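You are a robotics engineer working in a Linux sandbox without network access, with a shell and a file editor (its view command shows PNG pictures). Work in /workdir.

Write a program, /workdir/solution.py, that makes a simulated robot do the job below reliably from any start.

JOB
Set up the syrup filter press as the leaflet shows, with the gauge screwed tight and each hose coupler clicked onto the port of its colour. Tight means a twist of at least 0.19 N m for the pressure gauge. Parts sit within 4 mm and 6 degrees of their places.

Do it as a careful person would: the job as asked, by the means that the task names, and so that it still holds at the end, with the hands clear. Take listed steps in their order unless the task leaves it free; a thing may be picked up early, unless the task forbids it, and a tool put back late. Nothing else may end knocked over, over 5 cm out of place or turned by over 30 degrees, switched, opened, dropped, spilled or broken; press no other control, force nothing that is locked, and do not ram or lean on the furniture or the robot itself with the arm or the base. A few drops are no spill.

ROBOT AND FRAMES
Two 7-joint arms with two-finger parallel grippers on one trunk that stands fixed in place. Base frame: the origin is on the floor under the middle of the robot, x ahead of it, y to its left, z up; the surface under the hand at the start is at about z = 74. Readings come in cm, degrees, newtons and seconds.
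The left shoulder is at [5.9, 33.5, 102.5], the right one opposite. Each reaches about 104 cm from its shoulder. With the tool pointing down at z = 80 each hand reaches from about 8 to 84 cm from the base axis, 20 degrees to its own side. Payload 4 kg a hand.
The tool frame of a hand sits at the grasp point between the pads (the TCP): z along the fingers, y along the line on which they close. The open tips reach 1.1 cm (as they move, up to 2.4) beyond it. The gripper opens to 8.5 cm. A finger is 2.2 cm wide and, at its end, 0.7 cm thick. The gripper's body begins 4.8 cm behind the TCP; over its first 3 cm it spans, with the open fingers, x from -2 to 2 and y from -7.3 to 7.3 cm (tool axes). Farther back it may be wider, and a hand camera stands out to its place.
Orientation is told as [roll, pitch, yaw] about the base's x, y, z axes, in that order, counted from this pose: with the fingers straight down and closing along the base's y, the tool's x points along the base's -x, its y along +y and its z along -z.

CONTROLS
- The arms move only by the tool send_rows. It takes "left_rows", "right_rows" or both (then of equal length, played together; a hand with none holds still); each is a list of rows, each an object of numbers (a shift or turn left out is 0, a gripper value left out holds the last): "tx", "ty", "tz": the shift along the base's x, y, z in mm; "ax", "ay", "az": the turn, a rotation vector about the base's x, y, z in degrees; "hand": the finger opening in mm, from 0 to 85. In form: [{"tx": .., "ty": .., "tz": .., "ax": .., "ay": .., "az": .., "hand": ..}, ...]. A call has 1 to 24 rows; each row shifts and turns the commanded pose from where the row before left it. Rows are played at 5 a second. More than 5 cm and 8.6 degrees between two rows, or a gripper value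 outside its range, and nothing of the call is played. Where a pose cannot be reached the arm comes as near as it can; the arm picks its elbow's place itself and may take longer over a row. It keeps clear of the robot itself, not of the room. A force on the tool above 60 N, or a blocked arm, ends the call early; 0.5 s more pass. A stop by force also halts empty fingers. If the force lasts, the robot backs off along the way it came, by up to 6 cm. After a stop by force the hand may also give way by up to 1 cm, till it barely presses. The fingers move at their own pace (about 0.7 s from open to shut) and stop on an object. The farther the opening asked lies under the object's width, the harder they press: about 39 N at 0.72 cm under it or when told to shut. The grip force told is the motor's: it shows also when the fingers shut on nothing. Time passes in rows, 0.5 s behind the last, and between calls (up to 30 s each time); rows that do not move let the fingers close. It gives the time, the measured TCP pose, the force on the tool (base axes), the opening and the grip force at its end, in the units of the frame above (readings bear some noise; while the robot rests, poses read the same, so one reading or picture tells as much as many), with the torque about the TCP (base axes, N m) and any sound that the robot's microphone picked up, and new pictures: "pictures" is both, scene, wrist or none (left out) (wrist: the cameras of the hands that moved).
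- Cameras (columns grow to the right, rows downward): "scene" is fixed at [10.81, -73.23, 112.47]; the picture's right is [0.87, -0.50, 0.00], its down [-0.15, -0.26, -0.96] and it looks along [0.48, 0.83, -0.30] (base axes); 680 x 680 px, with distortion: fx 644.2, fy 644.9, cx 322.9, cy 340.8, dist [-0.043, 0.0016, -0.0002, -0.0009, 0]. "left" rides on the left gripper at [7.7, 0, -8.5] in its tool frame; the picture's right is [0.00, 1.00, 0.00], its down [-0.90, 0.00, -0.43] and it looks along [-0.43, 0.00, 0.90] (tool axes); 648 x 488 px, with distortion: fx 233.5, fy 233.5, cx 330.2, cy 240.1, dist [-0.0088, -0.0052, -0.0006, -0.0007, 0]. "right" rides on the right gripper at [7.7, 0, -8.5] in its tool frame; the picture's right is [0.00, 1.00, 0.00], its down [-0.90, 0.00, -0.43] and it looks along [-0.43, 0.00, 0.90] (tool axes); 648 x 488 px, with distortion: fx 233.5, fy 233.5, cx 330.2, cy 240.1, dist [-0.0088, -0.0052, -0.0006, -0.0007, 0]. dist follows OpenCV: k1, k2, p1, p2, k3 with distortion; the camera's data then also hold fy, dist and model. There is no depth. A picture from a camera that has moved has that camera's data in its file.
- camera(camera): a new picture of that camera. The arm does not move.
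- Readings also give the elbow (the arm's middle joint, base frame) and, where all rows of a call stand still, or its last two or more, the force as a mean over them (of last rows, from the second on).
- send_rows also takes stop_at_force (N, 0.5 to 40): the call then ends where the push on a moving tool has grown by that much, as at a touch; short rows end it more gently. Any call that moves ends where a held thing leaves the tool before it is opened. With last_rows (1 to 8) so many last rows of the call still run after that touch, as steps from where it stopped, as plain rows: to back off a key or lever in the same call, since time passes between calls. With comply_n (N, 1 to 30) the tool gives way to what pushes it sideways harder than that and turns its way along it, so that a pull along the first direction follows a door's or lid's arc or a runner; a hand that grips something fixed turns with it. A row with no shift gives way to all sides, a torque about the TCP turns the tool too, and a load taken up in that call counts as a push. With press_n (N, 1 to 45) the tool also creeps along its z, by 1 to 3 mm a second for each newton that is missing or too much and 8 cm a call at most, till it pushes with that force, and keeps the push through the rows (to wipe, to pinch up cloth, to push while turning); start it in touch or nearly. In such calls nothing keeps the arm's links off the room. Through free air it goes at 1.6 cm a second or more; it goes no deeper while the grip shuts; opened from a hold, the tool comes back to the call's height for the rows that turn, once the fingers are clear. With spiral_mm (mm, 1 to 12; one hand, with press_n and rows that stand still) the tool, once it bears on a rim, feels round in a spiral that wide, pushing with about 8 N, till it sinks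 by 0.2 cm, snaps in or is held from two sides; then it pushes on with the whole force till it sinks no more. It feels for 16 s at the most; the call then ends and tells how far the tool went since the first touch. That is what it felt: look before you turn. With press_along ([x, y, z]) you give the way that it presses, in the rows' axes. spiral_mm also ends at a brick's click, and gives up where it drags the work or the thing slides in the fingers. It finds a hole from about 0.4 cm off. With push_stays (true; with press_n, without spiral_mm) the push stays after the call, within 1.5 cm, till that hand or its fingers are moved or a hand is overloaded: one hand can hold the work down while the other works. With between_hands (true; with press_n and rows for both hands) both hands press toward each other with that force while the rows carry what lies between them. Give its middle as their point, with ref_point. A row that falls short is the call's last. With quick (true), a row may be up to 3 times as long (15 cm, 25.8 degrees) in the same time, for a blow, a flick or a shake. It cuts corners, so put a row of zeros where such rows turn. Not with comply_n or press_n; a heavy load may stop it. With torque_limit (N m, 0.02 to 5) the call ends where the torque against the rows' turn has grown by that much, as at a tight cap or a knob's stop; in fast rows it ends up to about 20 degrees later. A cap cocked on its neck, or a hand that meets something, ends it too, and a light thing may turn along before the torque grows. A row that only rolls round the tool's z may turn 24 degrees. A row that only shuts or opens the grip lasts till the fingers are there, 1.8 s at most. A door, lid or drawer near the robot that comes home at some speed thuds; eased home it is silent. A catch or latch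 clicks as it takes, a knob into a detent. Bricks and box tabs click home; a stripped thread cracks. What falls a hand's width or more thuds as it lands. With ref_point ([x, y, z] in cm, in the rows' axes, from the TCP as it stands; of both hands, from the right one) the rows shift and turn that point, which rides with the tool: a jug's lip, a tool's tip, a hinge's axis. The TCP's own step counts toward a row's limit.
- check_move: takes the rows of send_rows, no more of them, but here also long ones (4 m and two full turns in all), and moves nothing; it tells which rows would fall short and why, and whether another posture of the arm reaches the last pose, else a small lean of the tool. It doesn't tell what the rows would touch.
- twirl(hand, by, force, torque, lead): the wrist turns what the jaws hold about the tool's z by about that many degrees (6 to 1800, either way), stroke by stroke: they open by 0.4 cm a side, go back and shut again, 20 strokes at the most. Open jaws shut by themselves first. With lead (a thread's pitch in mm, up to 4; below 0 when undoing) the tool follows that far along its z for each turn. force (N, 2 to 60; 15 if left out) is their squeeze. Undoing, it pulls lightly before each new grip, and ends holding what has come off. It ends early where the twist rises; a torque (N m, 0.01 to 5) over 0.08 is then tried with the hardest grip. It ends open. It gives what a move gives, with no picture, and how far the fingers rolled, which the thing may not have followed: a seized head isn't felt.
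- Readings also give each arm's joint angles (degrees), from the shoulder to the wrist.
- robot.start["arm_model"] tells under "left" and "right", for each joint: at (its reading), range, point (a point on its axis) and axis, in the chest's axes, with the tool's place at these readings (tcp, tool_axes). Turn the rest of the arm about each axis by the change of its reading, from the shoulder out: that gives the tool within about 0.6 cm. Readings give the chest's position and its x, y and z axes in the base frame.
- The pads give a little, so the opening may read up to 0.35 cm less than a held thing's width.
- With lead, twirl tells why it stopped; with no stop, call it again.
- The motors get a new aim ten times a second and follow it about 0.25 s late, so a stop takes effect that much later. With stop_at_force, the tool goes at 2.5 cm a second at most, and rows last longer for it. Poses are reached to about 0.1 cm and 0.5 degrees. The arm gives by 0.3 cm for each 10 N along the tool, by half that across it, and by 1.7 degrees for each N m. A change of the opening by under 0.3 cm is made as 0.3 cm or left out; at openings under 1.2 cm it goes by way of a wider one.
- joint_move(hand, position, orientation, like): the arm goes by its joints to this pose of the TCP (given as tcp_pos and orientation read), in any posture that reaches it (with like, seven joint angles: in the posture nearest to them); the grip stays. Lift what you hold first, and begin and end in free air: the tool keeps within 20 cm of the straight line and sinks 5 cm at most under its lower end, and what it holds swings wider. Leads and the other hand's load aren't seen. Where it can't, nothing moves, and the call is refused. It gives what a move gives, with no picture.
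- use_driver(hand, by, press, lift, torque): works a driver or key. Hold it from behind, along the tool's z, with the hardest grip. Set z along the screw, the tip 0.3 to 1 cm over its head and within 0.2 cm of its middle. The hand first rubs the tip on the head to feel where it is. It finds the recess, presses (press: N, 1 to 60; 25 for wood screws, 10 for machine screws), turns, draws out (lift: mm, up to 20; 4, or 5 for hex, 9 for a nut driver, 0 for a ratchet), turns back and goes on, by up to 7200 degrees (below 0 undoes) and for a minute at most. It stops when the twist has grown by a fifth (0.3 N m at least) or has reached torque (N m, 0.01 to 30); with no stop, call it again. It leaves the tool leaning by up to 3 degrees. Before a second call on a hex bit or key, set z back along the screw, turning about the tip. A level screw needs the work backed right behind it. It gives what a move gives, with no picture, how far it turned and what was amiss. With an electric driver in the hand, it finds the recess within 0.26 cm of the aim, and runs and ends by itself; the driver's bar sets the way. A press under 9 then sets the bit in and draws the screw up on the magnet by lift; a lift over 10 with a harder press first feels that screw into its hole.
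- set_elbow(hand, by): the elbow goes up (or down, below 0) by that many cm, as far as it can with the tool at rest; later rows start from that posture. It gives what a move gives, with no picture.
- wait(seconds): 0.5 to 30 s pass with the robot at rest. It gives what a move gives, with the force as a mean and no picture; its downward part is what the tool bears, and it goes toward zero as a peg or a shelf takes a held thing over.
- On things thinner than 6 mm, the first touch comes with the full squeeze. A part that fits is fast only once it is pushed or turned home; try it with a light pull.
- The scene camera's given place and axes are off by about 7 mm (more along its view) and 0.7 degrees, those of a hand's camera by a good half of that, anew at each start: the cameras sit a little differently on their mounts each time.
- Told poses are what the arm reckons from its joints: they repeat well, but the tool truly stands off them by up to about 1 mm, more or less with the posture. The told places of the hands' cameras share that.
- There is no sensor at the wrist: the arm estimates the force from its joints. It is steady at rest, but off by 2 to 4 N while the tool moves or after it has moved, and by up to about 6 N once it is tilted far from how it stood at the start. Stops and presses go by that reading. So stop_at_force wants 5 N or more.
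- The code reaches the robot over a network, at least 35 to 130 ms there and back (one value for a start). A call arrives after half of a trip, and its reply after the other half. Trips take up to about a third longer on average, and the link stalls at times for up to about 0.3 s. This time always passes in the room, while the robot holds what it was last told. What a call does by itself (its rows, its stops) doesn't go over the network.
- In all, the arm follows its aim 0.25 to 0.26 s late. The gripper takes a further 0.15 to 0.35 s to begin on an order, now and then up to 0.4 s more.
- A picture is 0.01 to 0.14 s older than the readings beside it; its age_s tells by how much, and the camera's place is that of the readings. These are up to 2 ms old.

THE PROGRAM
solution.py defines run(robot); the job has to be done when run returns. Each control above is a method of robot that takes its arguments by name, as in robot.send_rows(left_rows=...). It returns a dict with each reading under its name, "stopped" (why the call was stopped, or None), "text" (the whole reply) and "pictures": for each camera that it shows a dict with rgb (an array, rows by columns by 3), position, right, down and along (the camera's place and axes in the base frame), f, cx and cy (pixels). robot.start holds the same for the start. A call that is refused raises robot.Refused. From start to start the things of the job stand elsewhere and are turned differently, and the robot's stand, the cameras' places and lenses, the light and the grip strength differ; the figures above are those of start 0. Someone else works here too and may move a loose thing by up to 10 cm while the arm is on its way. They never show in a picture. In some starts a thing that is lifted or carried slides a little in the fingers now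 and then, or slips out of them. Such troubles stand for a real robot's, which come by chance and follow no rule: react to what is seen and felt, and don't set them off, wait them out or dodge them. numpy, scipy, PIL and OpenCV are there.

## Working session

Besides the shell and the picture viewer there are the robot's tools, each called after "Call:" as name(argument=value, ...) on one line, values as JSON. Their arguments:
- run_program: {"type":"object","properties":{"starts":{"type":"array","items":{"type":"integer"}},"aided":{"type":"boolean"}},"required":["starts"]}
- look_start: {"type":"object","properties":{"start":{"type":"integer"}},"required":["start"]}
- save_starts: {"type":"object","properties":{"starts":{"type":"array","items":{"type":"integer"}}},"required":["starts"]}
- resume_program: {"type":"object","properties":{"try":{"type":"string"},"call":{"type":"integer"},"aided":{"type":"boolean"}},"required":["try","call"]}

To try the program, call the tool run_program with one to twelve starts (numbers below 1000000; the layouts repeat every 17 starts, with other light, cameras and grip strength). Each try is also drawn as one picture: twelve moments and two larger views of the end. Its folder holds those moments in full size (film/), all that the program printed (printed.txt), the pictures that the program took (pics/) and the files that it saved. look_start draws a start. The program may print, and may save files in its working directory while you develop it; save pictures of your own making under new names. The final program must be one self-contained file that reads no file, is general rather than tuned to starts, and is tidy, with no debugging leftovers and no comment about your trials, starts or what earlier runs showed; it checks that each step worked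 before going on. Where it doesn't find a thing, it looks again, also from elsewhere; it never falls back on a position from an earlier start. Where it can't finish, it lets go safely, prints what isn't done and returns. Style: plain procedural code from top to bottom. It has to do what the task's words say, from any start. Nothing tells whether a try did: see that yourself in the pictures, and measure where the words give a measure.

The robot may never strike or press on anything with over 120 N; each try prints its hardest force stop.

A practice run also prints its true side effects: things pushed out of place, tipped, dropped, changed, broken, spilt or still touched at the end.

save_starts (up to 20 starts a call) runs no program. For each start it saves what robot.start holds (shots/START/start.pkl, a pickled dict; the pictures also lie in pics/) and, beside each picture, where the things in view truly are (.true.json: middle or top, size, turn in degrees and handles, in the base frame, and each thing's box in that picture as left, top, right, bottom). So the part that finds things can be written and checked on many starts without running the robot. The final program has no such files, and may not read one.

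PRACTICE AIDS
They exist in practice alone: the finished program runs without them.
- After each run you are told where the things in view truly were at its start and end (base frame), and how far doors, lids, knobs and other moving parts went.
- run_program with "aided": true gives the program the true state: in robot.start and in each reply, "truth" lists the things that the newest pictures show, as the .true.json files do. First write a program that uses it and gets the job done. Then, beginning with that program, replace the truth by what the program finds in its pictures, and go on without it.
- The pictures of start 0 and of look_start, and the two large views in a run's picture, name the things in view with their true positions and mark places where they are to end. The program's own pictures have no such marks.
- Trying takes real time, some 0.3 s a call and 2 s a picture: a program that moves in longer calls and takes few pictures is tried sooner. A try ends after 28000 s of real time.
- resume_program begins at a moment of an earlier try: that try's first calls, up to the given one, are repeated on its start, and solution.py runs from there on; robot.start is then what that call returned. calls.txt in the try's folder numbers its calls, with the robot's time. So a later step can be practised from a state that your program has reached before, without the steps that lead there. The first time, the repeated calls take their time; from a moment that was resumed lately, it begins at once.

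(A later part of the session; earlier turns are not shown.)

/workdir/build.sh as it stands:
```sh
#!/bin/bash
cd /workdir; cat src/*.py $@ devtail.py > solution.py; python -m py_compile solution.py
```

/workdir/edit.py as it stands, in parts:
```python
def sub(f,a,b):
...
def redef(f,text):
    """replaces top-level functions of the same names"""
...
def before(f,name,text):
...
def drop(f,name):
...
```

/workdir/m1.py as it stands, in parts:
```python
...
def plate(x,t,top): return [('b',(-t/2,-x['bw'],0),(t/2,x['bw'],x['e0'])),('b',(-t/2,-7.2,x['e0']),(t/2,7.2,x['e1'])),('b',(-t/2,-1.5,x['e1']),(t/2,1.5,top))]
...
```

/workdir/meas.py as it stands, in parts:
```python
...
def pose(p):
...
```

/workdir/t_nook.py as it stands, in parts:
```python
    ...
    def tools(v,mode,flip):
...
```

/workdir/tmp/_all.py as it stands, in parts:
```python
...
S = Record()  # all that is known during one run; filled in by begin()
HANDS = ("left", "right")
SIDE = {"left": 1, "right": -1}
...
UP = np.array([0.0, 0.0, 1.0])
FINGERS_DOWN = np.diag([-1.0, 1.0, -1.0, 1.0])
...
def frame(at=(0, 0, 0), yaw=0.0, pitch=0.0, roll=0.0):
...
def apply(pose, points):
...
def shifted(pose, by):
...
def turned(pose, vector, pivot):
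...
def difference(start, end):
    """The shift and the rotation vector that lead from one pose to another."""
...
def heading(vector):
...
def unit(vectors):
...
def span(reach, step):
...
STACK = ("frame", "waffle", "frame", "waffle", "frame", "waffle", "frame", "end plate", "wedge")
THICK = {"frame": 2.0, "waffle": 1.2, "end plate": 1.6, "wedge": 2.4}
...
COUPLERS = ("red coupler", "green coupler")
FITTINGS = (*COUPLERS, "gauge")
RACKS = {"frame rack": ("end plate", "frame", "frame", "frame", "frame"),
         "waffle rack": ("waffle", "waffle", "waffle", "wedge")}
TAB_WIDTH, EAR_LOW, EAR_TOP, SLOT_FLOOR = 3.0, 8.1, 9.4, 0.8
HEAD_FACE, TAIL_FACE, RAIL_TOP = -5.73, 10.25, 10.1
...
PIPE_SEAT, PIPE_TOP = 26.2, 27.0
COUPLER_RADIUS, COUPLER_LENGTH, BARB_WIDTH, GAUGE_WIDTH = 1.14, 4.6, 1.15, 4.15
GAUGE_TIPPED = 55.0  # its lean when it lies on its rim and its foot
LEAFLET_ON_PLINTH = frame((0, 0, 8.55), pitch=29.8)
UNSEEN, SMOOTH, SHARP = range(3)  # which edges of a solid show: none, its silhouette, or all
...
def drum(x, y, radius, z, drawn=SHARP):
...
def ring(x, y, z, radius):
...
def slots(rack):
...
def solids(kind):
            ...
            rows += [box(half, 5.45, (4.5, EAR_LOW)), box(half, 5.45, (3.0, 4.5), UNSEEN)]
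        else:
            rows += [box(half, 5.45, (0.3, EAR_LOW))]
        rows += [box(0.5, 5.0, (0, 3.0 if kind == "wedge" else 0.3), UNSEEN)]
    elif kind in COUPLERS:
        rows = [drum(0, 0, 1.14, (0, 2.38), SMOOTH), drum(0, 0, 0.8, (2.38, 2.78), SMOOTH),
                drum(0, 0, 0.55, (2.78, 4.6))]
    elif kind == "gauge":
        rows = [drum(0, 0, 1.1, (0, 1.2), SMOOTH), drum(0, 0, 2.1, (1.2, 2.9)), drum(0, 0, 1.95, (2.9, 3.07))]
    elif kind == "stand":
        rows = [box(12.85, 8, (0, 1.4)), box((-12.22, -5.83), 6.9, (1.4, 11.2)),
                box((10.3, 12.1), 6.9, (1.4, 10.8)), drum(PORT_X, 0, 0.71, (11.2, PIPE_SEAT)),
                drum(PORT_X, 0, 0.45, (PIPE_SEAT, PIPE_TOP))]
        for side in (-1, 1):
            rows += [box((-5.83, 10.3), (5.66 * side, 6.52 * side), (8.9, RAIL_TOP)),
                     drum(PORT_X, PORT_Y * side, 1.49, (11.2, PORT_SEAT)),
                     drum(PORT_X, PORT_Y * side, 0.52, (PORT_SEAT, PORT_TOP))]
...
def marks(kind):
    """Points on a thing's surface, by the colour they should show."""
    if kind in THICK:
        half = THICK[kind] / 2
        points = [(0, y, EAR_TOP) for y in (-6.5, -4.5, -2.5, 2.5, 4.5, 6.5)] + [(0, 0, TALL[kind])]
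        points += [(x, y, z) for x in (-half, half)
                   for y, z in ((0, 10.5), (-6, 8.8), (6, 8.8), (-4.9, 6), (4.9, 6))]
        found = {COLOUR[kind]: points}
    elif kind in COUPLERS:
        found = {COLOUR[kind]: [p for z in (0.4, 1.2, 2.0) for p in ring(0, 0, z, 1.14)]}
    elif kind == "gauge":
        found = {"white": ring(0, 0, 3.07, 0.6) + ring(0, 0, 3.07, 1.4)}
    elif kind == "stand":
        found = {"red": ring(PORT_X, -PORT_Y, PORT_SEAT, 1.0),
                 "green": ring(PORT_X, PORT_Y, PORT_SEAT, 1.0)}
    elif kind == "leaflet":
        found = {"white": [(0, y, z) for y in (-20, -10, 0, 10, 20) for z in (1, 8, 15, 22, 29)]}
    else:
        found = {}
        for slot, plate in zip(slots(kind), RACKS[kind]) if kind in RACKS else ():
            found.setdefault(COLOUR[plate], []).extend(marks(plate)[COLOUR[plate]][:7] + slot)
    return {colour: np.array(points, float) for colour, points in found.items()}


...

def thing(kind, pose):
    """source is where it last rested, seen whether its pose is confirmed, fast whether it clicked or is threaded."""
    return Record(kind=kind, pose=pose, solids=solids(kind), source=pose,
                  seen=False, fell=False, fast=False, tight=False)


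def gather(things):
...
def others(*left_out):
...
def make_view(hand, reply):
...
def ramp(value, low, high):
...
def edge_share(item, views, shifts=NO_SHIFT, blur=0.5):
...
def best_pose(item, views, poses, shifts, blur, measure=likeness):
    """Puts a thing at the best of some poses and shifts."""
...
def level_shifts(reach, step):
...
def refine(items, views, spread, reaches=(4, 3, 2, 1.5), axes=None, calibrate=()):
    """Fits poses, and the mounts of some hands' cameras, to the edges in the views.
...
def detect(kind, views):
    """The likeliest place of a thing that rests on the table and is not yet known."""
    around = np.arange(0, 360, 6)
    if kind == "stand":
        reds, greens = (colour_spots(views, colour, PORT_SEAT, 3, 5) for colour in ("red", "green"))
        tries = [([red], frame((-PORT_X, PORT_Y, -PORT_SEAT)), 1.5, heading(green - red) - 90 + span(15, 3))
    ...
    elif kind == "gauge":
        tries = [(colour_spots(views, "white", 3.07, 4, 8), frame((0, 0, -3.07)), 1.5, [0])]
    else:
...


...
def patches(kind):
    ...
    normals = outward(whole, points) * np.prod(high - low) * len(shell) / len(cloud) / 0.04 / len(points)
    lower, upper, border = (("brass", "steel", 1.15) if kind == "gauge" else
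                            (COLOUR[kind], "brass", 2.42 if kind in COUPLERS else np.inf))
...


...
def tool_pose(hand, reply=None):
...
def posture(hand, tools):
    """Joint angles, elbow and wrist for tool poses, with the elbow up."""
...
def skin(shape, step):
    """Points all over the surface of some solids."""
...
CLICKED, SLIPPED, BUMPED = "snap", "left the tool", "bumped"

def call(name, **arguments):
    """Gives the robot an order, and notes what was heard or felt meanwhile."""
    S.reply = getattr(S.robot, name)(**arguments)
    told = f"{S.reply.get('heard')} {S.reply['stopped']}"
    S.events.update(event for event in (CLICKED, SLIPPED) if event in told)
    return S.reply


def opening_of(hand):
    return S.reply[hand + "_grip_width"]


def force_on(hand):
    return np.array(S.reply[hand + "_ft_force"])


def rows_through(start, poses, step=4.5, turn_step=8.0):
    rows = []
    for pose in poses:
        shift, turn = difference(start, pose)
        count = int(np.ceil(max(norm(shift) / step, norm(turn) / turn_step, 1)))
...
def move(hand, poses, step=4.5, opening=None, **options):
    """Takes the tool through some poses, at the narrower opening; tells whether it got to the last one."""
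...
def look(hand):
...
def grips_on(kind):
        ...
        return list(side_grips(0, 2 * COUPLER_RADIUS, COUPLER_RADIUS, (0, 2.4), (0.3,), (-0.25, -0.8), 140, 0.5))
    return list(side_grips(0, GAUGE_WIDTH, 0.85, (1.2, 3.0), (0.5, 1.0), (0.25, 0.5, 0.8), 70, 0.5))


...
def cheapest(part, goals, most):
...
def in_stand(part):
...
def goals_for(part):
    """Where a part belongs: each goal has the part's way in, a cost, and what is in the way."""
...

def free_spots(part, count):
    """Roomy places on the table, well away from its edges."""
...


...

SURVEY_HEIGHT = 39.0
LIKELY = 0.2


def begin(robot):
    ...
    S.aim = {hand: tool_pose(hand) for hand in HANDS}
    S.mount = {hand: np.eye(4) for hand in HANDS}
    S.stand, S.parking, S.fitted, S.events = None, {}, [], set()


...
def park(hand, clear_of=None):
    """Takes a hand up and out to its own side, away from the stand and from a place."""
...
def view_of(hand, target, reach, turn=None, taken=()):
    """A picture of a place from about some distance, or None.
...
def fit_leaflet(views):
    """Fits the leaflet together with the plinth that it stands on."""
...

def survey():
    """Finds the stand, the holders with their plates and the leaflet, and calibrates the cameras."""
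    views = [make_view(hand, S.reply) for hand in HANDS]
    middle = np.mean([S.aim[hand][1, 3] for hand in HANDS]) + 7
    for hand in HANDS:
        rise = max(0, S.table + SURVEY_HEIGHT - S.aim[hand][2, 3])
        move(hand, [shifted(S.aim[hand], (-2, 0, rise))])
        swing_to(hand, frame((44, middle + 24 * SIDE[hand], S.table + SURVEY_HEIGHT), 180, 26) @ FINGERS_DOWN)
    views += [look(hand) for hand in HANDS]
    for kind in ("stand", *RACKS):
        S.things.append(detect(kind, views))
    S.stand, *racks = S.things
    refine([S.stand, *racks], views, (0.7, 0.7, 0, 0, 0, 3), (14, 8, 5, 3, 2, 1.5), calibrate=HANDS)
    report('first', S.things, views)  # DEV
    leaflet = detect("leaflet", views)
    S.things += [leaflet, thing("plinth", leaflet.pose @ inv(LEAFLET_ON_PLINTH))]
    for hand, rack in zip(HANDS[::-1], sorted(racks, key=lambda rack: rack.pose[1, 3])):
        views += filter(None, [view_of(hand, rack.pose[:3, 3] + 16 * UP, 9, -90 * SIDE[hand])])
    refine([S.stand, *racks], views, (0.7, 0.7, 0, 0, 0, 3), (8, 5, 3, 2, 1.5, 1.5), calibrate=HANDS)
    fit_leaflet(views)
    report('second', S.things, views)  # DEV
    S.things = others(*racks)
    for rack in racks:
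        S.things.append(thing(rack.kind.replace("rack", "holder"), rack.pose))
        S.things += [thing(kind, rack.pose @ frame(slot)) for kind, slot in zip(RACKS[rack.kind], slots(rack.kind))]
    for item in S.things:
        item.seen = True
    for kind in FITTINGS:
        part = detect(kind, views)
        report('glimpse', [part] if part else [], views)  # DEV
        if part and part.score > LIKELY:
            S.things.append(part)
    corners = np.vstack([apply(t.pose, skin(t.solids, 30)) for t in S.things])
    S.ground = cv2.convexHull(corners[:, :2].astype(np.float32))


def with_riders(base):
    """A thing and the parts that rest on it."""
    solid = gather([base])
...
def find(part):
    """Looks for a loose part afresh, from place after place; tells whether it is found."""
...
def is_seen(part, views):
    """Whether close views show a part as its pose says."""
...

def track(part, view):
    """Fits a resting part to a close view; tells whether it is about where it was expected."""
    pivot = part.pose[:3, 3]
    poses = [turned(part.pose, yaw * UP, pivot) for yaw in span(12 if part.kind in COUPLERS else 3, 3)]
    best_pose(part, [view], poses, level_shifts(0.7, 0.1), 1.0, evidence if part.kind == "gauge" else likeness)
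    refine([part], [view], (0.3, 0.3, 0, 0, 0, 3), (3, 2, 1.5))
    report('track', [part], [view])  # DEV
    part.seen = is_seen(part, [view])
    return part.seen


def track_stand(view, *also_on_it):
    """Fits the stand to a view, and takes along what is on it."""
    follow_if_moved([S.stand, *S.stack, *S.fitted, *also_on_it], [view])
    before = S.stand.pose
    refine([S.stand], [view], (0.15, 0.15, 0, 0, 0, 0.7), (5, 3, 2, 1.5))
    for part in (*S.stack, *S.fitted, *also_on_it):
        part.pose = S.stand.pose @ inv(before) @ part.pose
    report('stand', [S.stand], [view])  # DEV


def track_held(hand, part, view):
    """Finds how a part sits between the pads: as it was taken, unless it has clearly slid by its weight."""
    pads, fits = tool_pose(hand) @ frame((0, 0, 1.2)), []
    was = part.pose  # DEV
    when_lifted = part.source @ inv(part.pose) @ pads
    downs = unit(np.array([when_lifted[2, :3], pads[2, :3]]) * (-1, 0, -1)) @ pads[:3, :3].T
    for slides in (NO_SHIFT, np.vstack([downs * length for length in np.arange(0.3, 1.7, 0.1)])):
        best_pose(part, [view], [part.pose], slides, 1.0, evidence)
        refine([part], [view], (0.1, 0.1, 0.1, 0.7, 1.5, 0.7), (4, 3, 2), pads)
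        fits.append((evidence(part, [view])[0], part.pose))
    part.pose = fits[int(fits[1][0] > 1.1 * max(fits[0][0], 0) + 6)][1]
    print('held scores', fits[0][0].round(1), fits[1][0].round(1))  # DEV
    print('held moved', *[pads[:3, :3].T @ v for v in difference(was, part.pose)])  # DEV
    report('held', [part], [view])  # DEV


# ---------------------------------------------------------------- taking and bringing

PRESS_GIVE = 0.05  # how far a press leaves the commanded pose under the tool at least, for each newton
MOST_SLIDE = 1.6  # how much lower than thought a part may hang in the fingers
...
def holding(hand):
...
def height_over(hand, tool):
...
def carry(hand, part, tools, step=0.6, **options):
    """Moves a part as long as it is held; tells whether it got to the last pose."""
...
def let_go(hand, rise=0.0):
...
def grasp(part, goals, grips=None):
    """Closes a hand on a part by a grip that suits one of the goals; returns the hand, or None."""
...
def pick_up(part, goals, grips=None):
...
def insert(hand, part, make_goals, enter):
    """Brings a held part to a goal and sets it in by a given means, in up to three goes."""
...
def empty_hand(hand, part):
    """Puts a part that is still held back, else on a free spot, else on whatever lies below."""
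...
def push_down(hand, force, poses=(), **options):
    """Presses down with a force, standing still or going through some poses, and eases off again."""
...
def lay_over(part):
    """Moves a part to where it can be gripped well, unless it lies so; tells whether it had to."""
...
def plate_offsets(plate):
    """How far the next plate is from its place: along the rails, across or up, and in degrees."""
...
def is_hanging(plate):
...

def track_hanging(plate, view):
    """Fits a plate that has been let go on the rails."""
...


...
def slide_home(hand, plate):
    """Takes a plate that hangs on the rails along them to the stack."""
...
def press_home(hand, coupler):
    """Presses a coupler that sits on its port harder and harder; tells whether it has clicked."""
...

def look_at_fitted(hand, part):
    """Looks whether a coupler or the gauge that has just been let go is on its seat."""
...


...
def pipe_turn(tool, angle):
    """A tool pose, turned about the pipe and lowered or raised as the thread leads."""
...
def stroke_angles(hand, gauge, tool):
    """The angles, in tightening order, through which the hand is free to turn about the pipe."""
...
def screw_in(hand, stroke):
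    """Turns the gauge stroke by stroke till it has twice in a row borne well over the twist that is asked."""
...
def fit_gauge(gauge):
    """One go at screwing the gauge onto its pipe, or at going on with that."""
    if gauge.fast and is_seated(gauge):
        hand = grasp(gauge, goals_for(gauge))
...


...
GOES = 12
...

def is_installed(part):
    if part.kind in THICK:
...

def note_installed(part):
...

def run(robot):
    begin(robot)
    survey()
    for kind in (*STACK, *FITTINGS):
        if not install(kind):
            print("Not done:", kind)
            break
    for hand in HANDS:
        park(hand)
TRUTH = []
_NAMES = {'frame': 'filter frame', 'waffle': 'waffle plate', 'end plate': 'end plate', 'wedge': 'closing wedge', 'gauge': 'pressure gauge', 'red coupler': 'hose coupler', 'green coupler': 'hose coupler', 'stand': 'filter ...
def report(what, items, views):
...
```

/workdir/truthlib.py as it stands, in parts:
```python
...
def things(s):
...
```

View /workdir/tmp/s.png

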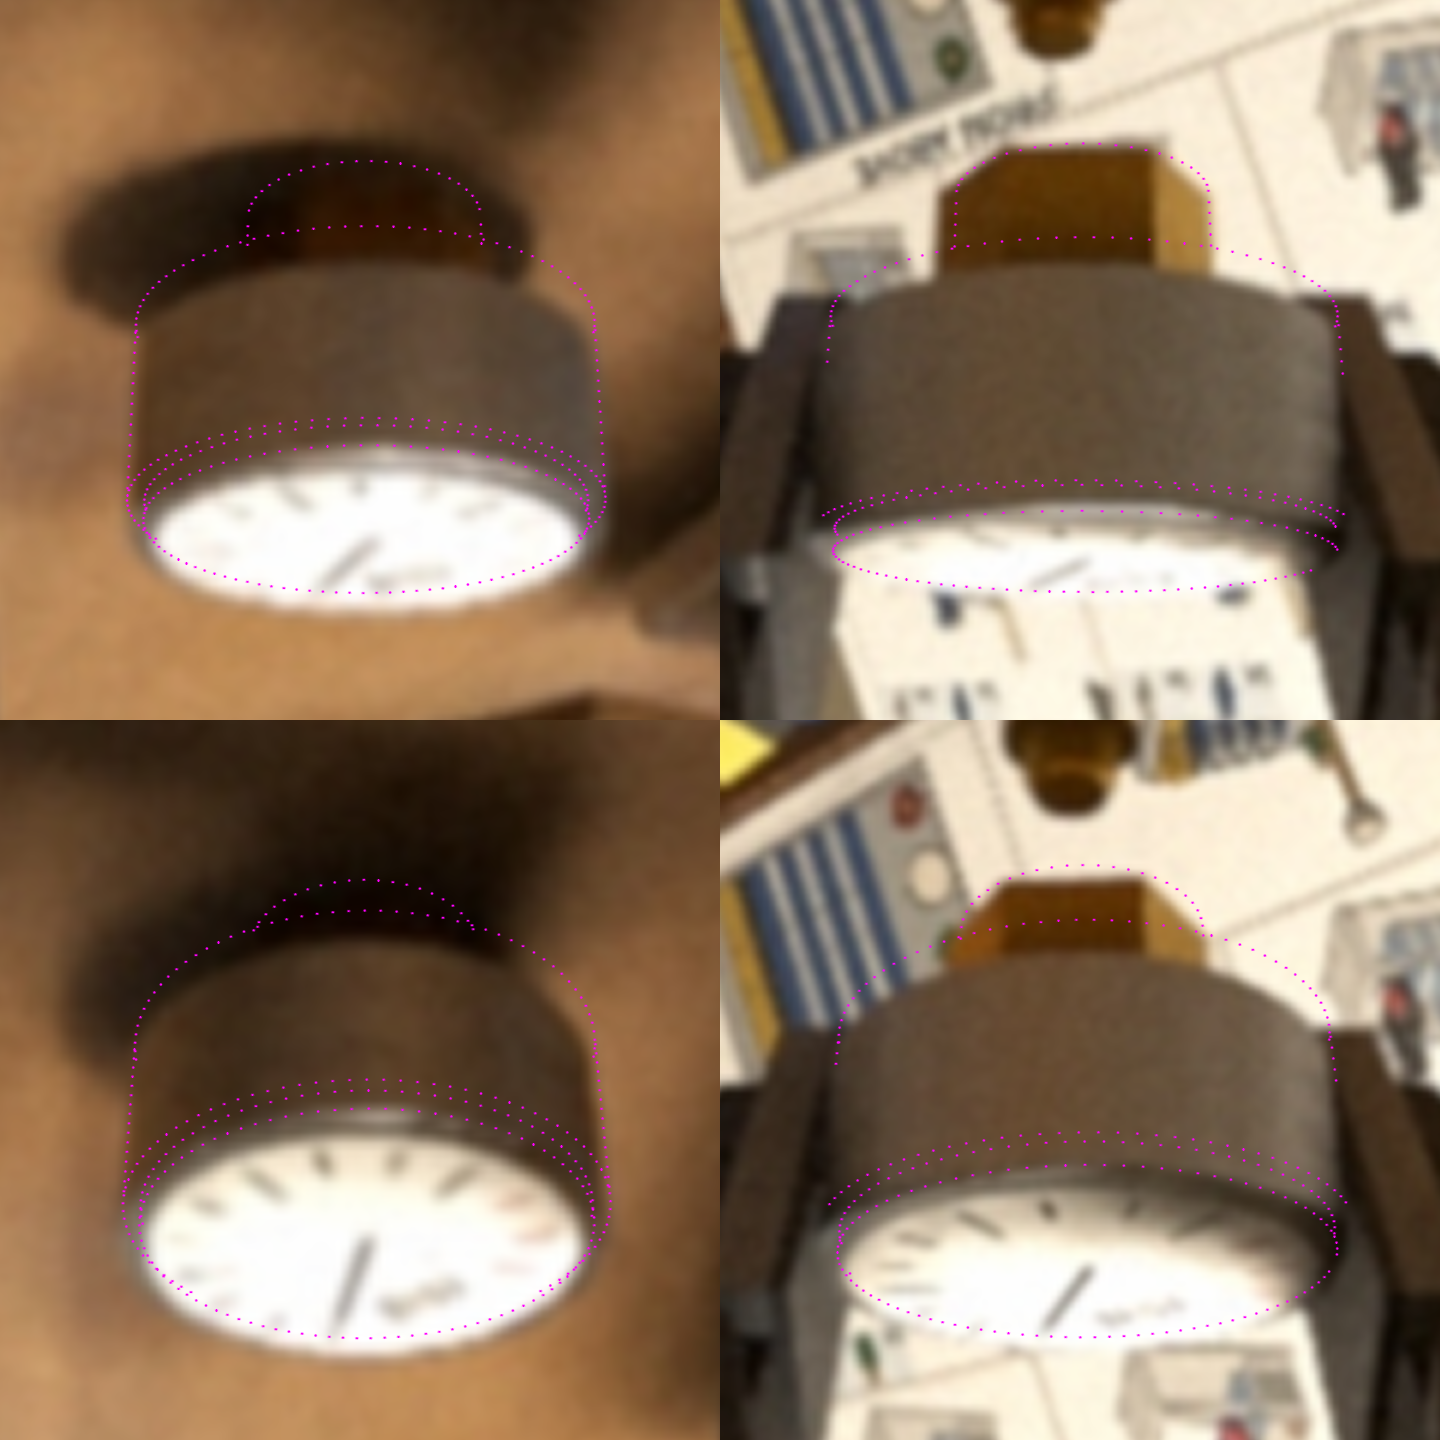

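```bash
cd /workdir && python - <<'E'
from edit import *
sub('a_base','rows = [drum(0, 0, 1.1, (0, 1.2), SMOOTH), drum(0, 0, 2.1, (1.2, 2.9)), drum(0, 0, 1.95, (2.9, 3.07))]','rows = [drum(0, 0, 1.1, (0, 1.35), SMOOTH), drum(0, 0, 2.1, (1.35, 3.03)),\n                drum(0, 0, 1.95, (3.03, DIAL), SMOOTH)]')
sub('a_base','ring(0, 0, 3.07, 0.6) + ring(0, 0, 3.07, 1.4)','ring(0, 0, DIAL, 0.6) + ring(0, 0, DIAL, 1.4)')
sub('a_base','COUPLER_RADIUS, COUPLER_LENGTH, BARB_WIDTH, GAUGE_WIDTH = 1.14, 4.6, 1.15, 4.15','COUPLER_RADIUS, COUPLER_LENGTH, BARB_WIDTH = 1.14, 4.6, 1.15\nGAUGE_WIDTH, DIAL = 4.15, 3.09')
sub('a_base','drum(0, 0, 1.95, (3.03, DIAL), SMOOTH)','drum(0, 0, 1.95, (2.9, DIAL))')
sub('b_vision','"white", 3.07, 4, 8), frame((0, 0, -3.07))','"white", DIAL, 4, 8), frame((0, 0, -DIAL))')
sub('b_wsearch','("brass", "steel", 1.15)','("brass", "steel", 1.3)')
sub('d_plan','0.85, (1.2, 3.0), (0.5, 1.0)','0.85, (1.35, 3.0), (0.6, 1.1)')
redef('f_steps','''
def track(part, view):
    """Fits a resting part to a close view; tells whether it is about where it was expected.

    A view from low down tells little about how far off the part is, so that stays as it was known.
    """
    pivot = part.pose[:3, 3]
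    poses = [turned(part.pose, yaw * UP, pivot) for yaw in span(12 if part.kind in COUPLERS else 3, 3)]
    best_pose(part, [view], poses, level_shifts(0.7, 0.1), 1.0, evidence if part.kind == "gauge" else likeness)
    refine([part], [view], (0.3, 0.3, 0, 0, 0, 3), (3, 2, 1.5))
    part.seen = is_seen(part, [view])
    report('track', [part], [view])  # DEV
    ray = unit(pivot - view.told[:3, 3])
    ahead = unit(ray * (1, 1, 0))
    part.pose = shifted(part.pose, ahead * (ahead @ (pivot - part.pose[:3, 3])) * ramp(-ray[2], 0.8, 0.35))
    return part.seen


def fit_coupler(coupler):
    """One go at clicking a coupler onto its port."""
    hand = None if lay_over(coupler) else pick_up(coupler, goals_for(coupler))
    if hand and insert(hand, coupler, goals_for, click_on):
        coupler.done = press_home(hand, coupler)
        coupler.pose = seat_of(coupler)
        let_go(hand, 1.5)


def start_thread(hand, gauge, tools):
    """Sets the gauge on the pipe, turns it under a light push, and tells by a pull whether it has caught."""
    angles = stroke_angles(hand, gauge, tools[-1])
    carry(hand, gauge, [pipe_turn(tools[0], angle) for angle in np.linspace(0, angles[0], 12)])
    seated = pipe_turn(tools[-1], angles[0])
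    missed = carry(hand, gauge, [shifted(seated, -0.4 * UP)], 0.15, stop_at_force=6)
    held = inv(tool_pose(hand)) @ gauge.pose
    if missed or not holding(hand) or height_over(hand, seated) > 0.8 + MOST_SLIDE:
        return False
    if gauge.misses:
        push_down(hand, 9, spiral_mm=5)
    push_down(hand, 6, [pipe_turn(S.aim[hand], angle - angles[0]) for angle in angles[1:]])
    gauge.pose, turned_in = tool_pose(hand) @ held, S.aim[hand]
    if carry(hand, gauge, [shifted(turned_in, 0.8 * UP)], 0.08, stop_at_force=7):
        gauge.misses += 1
        return False
    carry(hand, gauge, [turned_in])
    gauge.stroke = [pipe_turn(shifted(turned_in, -0.15 * UP), angle - angles[-1]) for angle in angles]
    return True


def fit_gauge(gauge):
    """One go at screwing the gauge onto its pipe, or at going on with that."""
    if gauge.threaded and norm(difference(gauge.pose, seat_of(gauge))[0]) < 0.8:
        hand = grasp(gauge, goals_for(gauge))
        if hand:
            gauge.stroke = [pipe_turn(S.aim[hand], angle) for angle in stroke_angles(hand, gauge, S.aim[hand])]
    else:
        hand = None if lay_over(gauge) else pick_up(gauge, goals_for(gauge))
        gauge.threaded = bool(hand) and insert(hand, gauge, goals_for, start_thread)
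    if hand and gauge.threaded:
        gauge.done = screw_in(hand, gauge.stroke)
        gauge.pose = seat_of(gauge)
        let_go(hand)


def track_hanging(plate, view):
    """Fits a plate that has been let go on the rails."""
    ears = frame((0, 0, EAR_LOW))
    settled = shifted(plate.pose, (S.stand.pose[2, 3] + RAIL_TOP - (plate.pose @ ears)[2, 3]) * UP)
    upright = frame((settled @ ears)[:3, 3], heading(settled[:3, 0])) @ inv(ears)
    best_pose(plate, [view], [settled, upright], level_shifts(0.4, 0.1), 1.0)
    refine([plate], [view], (0.3, 0.3, 0.1, 2, 2, 2), (3, 2, 1.5), plate.pose @ ears)
    plate.seen = is_seen(plate, [view])


def install(kind):
    """Has goes at one step of the leaflet till it is seen, heard or felt to have worked; tells whether it has."""
    step = hang_plate if kind in THICK else fit_coupler if kind in COUPLERS else fit_gauge
    part = min([t for t in others(*S.stack) if t.kind == kind], key=lambda t: norm(in_stand(t)[:3, 3]),
               default=thing(kind, S.stand.pose))
    for go in range(GOES):
        if not (part.seen or find(part)):
            return False
        if go: print('AGAIN', kind)  # DEV
        S.events.clear()
        step(part)
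        part.fell |= SLIPPED in S.events
        for hand in filter(is_loaded, HANDS):
            empty_hand(hand, part)
        if part.done:
            note_installed(part)
            return True
    return False


def hang_plate(plate):
    """One go at hanging a plate against the stack, and a look at how it hangs."""
    home, hand = goals_for(plate)[:1], None
    if is_home(plate):
        pass
    elif is_hanging(plate) and cheapest(plate, home, 20) < 20:
        hand = grasp(plate, home)
        if hand:
            slide_home(hand, plate)
    elif not lay_over(plate):
        hand = pick_up(plate, goals_for(plate))
        hand = hand if hand and insert(hand, plate, goals_for, lower_plate) else None
    if hand:
        let_go(hand)
        view = look(hand)
        track_stand(view, plate)
        track_hanging(plate, view)
        report('placed', [plate], [view])  # DEV
    plate.done = plate.seen and is_home(plate)
''')
before('f_steps','track_hanging','''
def is_home(plate):
    along, across, angle = plate_offsets(plate)
    return np.hypot(along, across) < 0.3 and angle < 4
''')
drop('f_steps','look_at_fitted'); drop('f_steps','is_seated'); drop('f_steps','is_installed')
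before('d_plan','free_spots','''
def seat_of(part):
    return goals_for(part)[0].way[-1]
''')
redef('a_base','''
def thing(kind, pose):
    """source is where it last rested, seen whether its pose is confirmed, done whether it is installed."""
    return Record(kind=kind, pose=pose, solids=solids(kind), source=pose,
                  seen=False, done=False, fell=False, threaded=False, misses=0)
''')
E
grep -n "\.fast\|\.tight\|is_seated" src/*.py; for r in 37:20:42 41:186:206 39:228:242 31:234:246; do IFS=: read s a b <<< $r; ./seg 018_start$s $a $b 150 | grep -v ^share; echo; done
```

```text
 #20 camera left
track frame [ 56.63 25.05 80.6 0. -0. -119.66] edge 0.72 col 0.94 err [ 0.03 0.05 -0. ] true yaw -120.0 tilt 0
 #21 64.7 l {'saf': 10} [56.55, 24.9, 86.96] [-0.2, -9.9, 60.5] F [-0.2, 1.1, 2.2] w 4.21
 #22 66.5 l [56.54, 24.9, 86.95] [-0.2, -10.0, 60.5] F [-0.2, 1.0, 2.5] w 2.99
 #23 68.3 l [56.54, 24.93, 92.82] [-0.2, -10.0, 60.5] F [-1.0, 0.7, 0.7] w 0.0 stopped in row 6: the held thing left the tool
 #25 71.6 l [57.01, 25.77, 104.0] [-0.2, 0.3, 59.9] F [-0.6, -1.1, 0.3] w 8.51
 #26 camera left
 #28 76.8 l [58.27, 27.79, 103.27] [13.0, -7.4, 179.3] F [0.2, -0.5, 0.5] w 8.51
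 #29 camera left
 #31 79.8 l [55.38, 44.92, 103.92] [0.0, -0.1, 179.9] F [0.2, -0.1, 0.7] w 8.51
 #32 camera left
guess frame [ 56.74 24.99 80.58 0.24 -0.27 -120.45] edge 0.66 col 1.0 err [ 0.04 -0.01 -0.02] true yaw -120.0 tilt 0
 #34 89.0 l [55.85, 25.46, 98.85] [0.1, -0.2, 149.9] F [-1.6, 0.0, 0.3] w 8.51
 #35 camera left
 #37 93.2 l [56.3, 28.63, 98.38] [7.5, -13.0, -120.7] F [-0.4, 0.1, 1.3] w 8.51
 #38 camera left
located frame [ 56.73 25. 80.57 0.17 -0.4 -120.32] edge 0.69 col 1.0 err [ 0.03 -0. -0.03] true yaw -120.0 tilt 0
AGAIN frame
PLAN frame l3.0/-10:0.4
 #40 103.5 l [56.12, 26.49, 95.32] [2.0, 3.9, 153.3] F [-1.8, 1.2, 0.8] w 4.21
 #41 107.1 l [56.02, 24.03, 91.88] [-0.2, -10.2, 59.7] F [-1.1, -0.3, 1.1] w 4.21
 #42 camera left
track frame [ 56.75 25.01 80.57 0.16 -0.4 -120.58] edge 0.74 col 0.94 err [ 0.05 0.01 -0.03] true yaw -120.0 tilt 0

 #186 404.4 l {'saf': 10} [66.13, 45.5, 87.12] [-0.1, 29.9, 94.1] F [-0.9, 0.1, -0.8] w 4.2
 #187 405.9 l [66.11, 45.48, 87.14] [-0.2, 29.9, 94.0] F [-0.6, 0.9, 0.1] w 3.0
 #188 407.4 l [66.17, 45.59, 92.0] [0.1, 29.9, 94.3] F [-1.6, 1.2, -2.0] w 0.0 stopped in row 5: the held thing left the tool
 #190 410.6 l [63.21, 51.28, 103.14] [-7.8, 13.1, 89.1] F [1.1, -0.6, 0.2] w 8.53
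 #191 camera left
 #193 413.4 l [55.07, 44.07, 103.49] [0.2, -15.1, 59.9] F [0.2, -1.3, 2.1] w 8.53
 #194 camera left
 #196 417.6 l [71.98, 45.92, 103.11] [-13.2, 7.4, 149.3] F [1.2, -0.4, 1.2] w 8.53
 #197 camera left
guess end plate [ 66.03 45.45 81.29 -0.57 1.47 -85.16] edge 0.59 col 0.28 err [-0.07 -0.05 -0.01] true yaw -86.0 tilt 0
 #199 423.3 l [65.56, 46.59, 98.56] [0.1, 0.1, 120.0] F [0.6, -1.2, 0.5] w 8.53
 #200 camera left
 #202 428.2 l [63.2, 48.51, 97.99] [13.0, -7.6, -120.8] F [1.4, -0.7, -0.1] w 8.53
 #203 camera left
located end plate [ 66.16 45.52 81.28 0.42 -0.08 -85.6 ] edge 0.72 col 0.62 err [ 0.06 0.02 -0.02] true yaw -86.0 tilt 0
AGAIN end plate
PLAN end plate l3.0/30:1.0
 #205 439.2 l [65.94, 48.08, 91.47] [0.1, 29.7, 94.5] F [0.5, -0.9, 0.0] w 4.24
 #206 camera left
track end plate [ 66.14 45.56 81.28 0.42 -0.08 -85.81] edge 0.6 col 0.26 err [ 0.04 0.06 -0.02] true yaw -86.0 tilt 0

 #228 520.5 r [40.58, -54.67, 96.42] [-3.3, -10.2, 91.0] F [-0.8, -0.3, -0.4] w 2.07
 #229 524.5 r [49.85, -24.94, 81.89] [21.6, -5.0, -5.9] F [-0.9, -0.3, 0.8] w 2.07
 #230 camera right
track green coupler [ 51.84 -22.91 75.15 -6.78 -89.74 175.68] edge 0.48 col 1.0 err [0.24 0.09 0.05] true yaw 175.0 tilt 90
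 #231 528.1 r {'saf': 10} [50.75, -23.39, 77.46] [21.9, -5.6, -6.6] F [-2.2, -1.9, 7.1] w 2.21
 #232 529.1 r [50.47, -24.17, 79.41] [21.6, -5.2, -6.1] F [-1.3, -0.6, -1.1] w 2.52 stopped in row 3: the held thing left the tool
 #234 533.7 r [36.97, -26.47, 107.4] [20.4, -11.6, 21.2] F [-1.4, 0.1, 0.8] w 2.07
 #235 538.6 r [54.08, -22.28, 104.01] [0.0, 0.1, 89.8] F [-1.1, 0.5, -0.4] w 8.51
 #236 camera right
found green coupler [ 51.65 -22.62 75.15 -9.75 -89.47 173.78] edge 0.41 col 1.0 err [0.05 0.08 0.05] true yaw -95.0 tilt 90
 #238 542.4 r [48.38, -25.44, 84.29] [-26.7, -14.3, 123.5] F [-1.7, -0.5, -0.5] w 8.51
 #239 camera right
track green coupler [ 51.59 -22.53 75.15 -7.66 -89.67 175.12] edge 0.42 col 0.85 err [-0.01 0.17 0.05] true yaw -95.0 tilt 90
AGAIN green coupler
PLAN green coupler r1.1/86gs0.07:4.7
 #241 560.9 r [49.26, -25.05, 81.65] [25.6, -3.9, -6.8] F [-1.4, -1.5, 0.1] w 1.99
 #242 camera right
track green coupler [ 51.79 -22.54 75.15 -6.63 -89.76 175.78] edge 0.47 col 1.0 err [0.19 0.16 0.05] true yaw -95.0 tilt 90

 #234 523.1 l {'saf': 10} [63.2, 37.07, 76.83] [0.2, 19.8, 90.2] F [-3.3, 1.2, -3.0] w 3.51
 #235 524.9 l [63.2, 37.07, 76.83] [0.2, 19.8, 90.2] F [-3.2, 1.2, -3.0] w 2.28
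 #236 526.5 l [63.22, 37.09, 82.42] [0.2, 19.8, 90.2] F [-1.4, -0.4, -0.8] w 0.0 stopped in row 6: the held thing left the tool
 #238 530.8 l [63.61, 35.7, 104.0] [0.0, 0.1, 60.0] F [-0.5, 1.4, 0.4] w 8.53
 #239 camera left
found red coupler [ 63.57 37.59 75.15 -40.67 80.29 26.86] edge 0.57 col 1.0 err [-0.03 -0.01 0.05] true yaw 117.0 tilt 90
 #241 534.6 l [64.29, 39.23, 85.2] [0.1, 0.1, 60.0] F [-1.9, 0.3, 0.1] w 8.53
 #242 camera left
track red coupler [ 63.55 37.61 75.15 -39.35 80.94 25.93] edge 0.5 col 1.0 err [-0.05 0.01 0.05] true yaw 117.0 tilt 90
AGAIN red coupler
PLAN red coupler l2.3/70:2.0
 #244 539.6 l [64.65, 38.74, 83.35] [9.4, -3.1, 132.7] F [-1.7, 0.2, -0.8] w 3.49
 #245 542.5 l [64.94, 38.34, 81.48] [0.0, -20.0, -154.0] F [-0.9, 3.2, 1.0] w 3.49
 #246 camera left
track red coupler [ 63.64 37.65 75.15 -40.18 80.53 26.52] edge 0.45 col 0.94 err [0.04 0.05 0.05] true yaw 117.0 tilt 90
```

```bash
cd /workdir && python - <<'E'
from edit import *
before('e_steps','survey','''
def find_press(views):
    """Finds the stand and the two racks and calibrates the cameras by them; tells whether all three fit."""
    S.things, S.mount = [], {hand: np.eye(4) for hand in HANDS}
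    for kind in ("stand", *RACKS):
        S.things += filter(None, [detect(kind, views)])
    if len(S.things) < 3:
        return False
    refine(S.things, views, (0.7, 0.7, 0, 0, 0, 3), (14, 10, 8, 5, 3, 2, 1.5), calibrate=HANDS)
    report('first', S.things, views)  # DEV
    return all(edge_share(item, views)[0] > 0.45 for item in S.things)
''')
redef('e_steps','''
def survey():
    """Looks from high up, from place after place, till the things of the job are found; tells whether they are."""
    views = [make_view(hand, S.reply) for hand in HANDS]
    middle = np.mean([S.aim[hand][1, 3] for hand in HANDS]) + 7
    for ahead, aside, yaw in LOOKOUTS:
        for hand in HANDS:
            height = S.table + SURVEY_HEIGHT
            move(hand, [shifted(S.aim[hand], (-2, 0, max(0, height - S.aim[hand][2, 3])))])
            swing_to(hand, frame((ahead, middle + aside * SIDE[hand], height), 180 + yaw * SIDE[hand], 26) @ FINGERS_DOWN)
        views = views[-4:] + [look(hand) for hand in HANDS]
        if find_press(views):
            break
    else:
        return False
    S.stand, *racks = S.things
    leaflet = detect("leaflet", views)
    S.things += [leaflet, thing("plinth", leaflet.pose @ inv(LEAFLET_ON_PLINTH))]
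    for hand, rack in zip(HANDS[::-1], sorted(racks, key=lambda rack: rack.pose[1, 3])):
        views += filter(None, [view_of(hand, rack.pose[:3, 3] + 16 * UP, 9, -90 * SIDE[hand])])
    refine([S.stand, *racks], views, (0.7, 0.7, 0, 0, 0, 3), (8, 5, 3, 2, 1.5, 1.5), calibrate=HANDS)
    fit_leaflet(views)
    report('second', S.things, views)  # DEV
    S.things = others(*racks)
    for rack in racks:
        S.things.append(thing(rack.kind.replace("rack", "holder"), rack.pose))
        S.things += [thing(kind, rack.pose @ frame(slot)) for kind, slot in zip(RACKS[rack.kind], slots(rack.kind))]
    for item in S.things:
        item.seen = True
    for kind in FITTINGS:
        part = detect(kind, views)
        report('glimpse', [part] if part else [], views)  # DEV
        if part and part.score > LIKELY:
            S.things.append(part)
    corners = np.vstack([apply(t.pose, skin(t.solids, 30)) for t in S.things])
    S.ground = cv2.convexHull(corners[:, :2].astype(np.float32))
    return True
''')
sub('e_steps','SURVEY_HEIGHT = 39.0\n','SURVEY_HEIGHT = 39.0\nLOOKOUTS = (44, 24, 0), (54, 17, 0), (40, 36, 25), (34, 20, 0)  # how far ahead and aside, and how far turned out\n')
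sub('e_steps','    S.mount = {hand: np.eye(4) for hand in HANDS}\n    S.stand','    S.mount = {hand: np.eye(4) for hand in HANDS}  # DEV\n    S.stand')
redef('c_arm','''
def call(name, **arguments):
    """Gives the robot an order, and notes what was heard or felt meanwhile; a refusal counts as a stop."""
    try:
        S.reply = getattr(S.robot, name)(**arguments)
    except S.robot.Refused as refusal:
        print('NOTE refused', refusal)  # DEV
        S.reply = {**S.reply, "heard": None, "stopped": str(refusal)}
    told = f"{S.reply.get('heard')} {S.reply['stopped']}"
    S.events.update(event for event in (CLICKED, SLIPPED) if event in told)
    return S.reply


def swing_to(hand, goal):
    """Goes by the joints into the elbow-up posture; for use high over the table."""
    angles = Rotation.from_matrix((goal @ FINGERS_DOWN)[:3, :3]).as_euler("xyz", degrees=True)
    call("joint_move", hand=hand, position=goal[:3, 3].tolist(), orientation=angles.tolist(),
         like=posture(hand, goal).joints.tolist())
    S.aim[hand] = tool_pose(hand)
''')
redef('f_steps','''
def run(robot):
    begin(robot)
    to_do = [*STACK, *FITTINGS]
    if survey():
        while to_do and install(to_do[0]):
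            del to_do[0]
        for hand in HANDS:
            park(hand)
    print("Not done: " + ", ".join(to_do) if to_do else "The press is set up.")
''')
E
cat > tmp/exp_spiral.py <<'E'


_thing = thing
def thing(kind, pose):
    t = _thing(kind, pose); t.misses = 1
    return t
_st = start_thread
def start_thread(hand, gauge, tools):
    r = np.random.default_rng(int(S.reply['clock'] * 10)); a = r.uniform(0, 6.28); d = r.choice([0, 0.3, 0.45])
    off = d * np.array([np.cos(a), np.sin(a), 0]); print('NOTE offset', off)
    gauge.pose = shifted(gauge.pose, -off)
    return _st(hand, gauge, shifted(tools, off))
E
./build.sh tmp/exp_spiral.py
```

```text
(no output)
```

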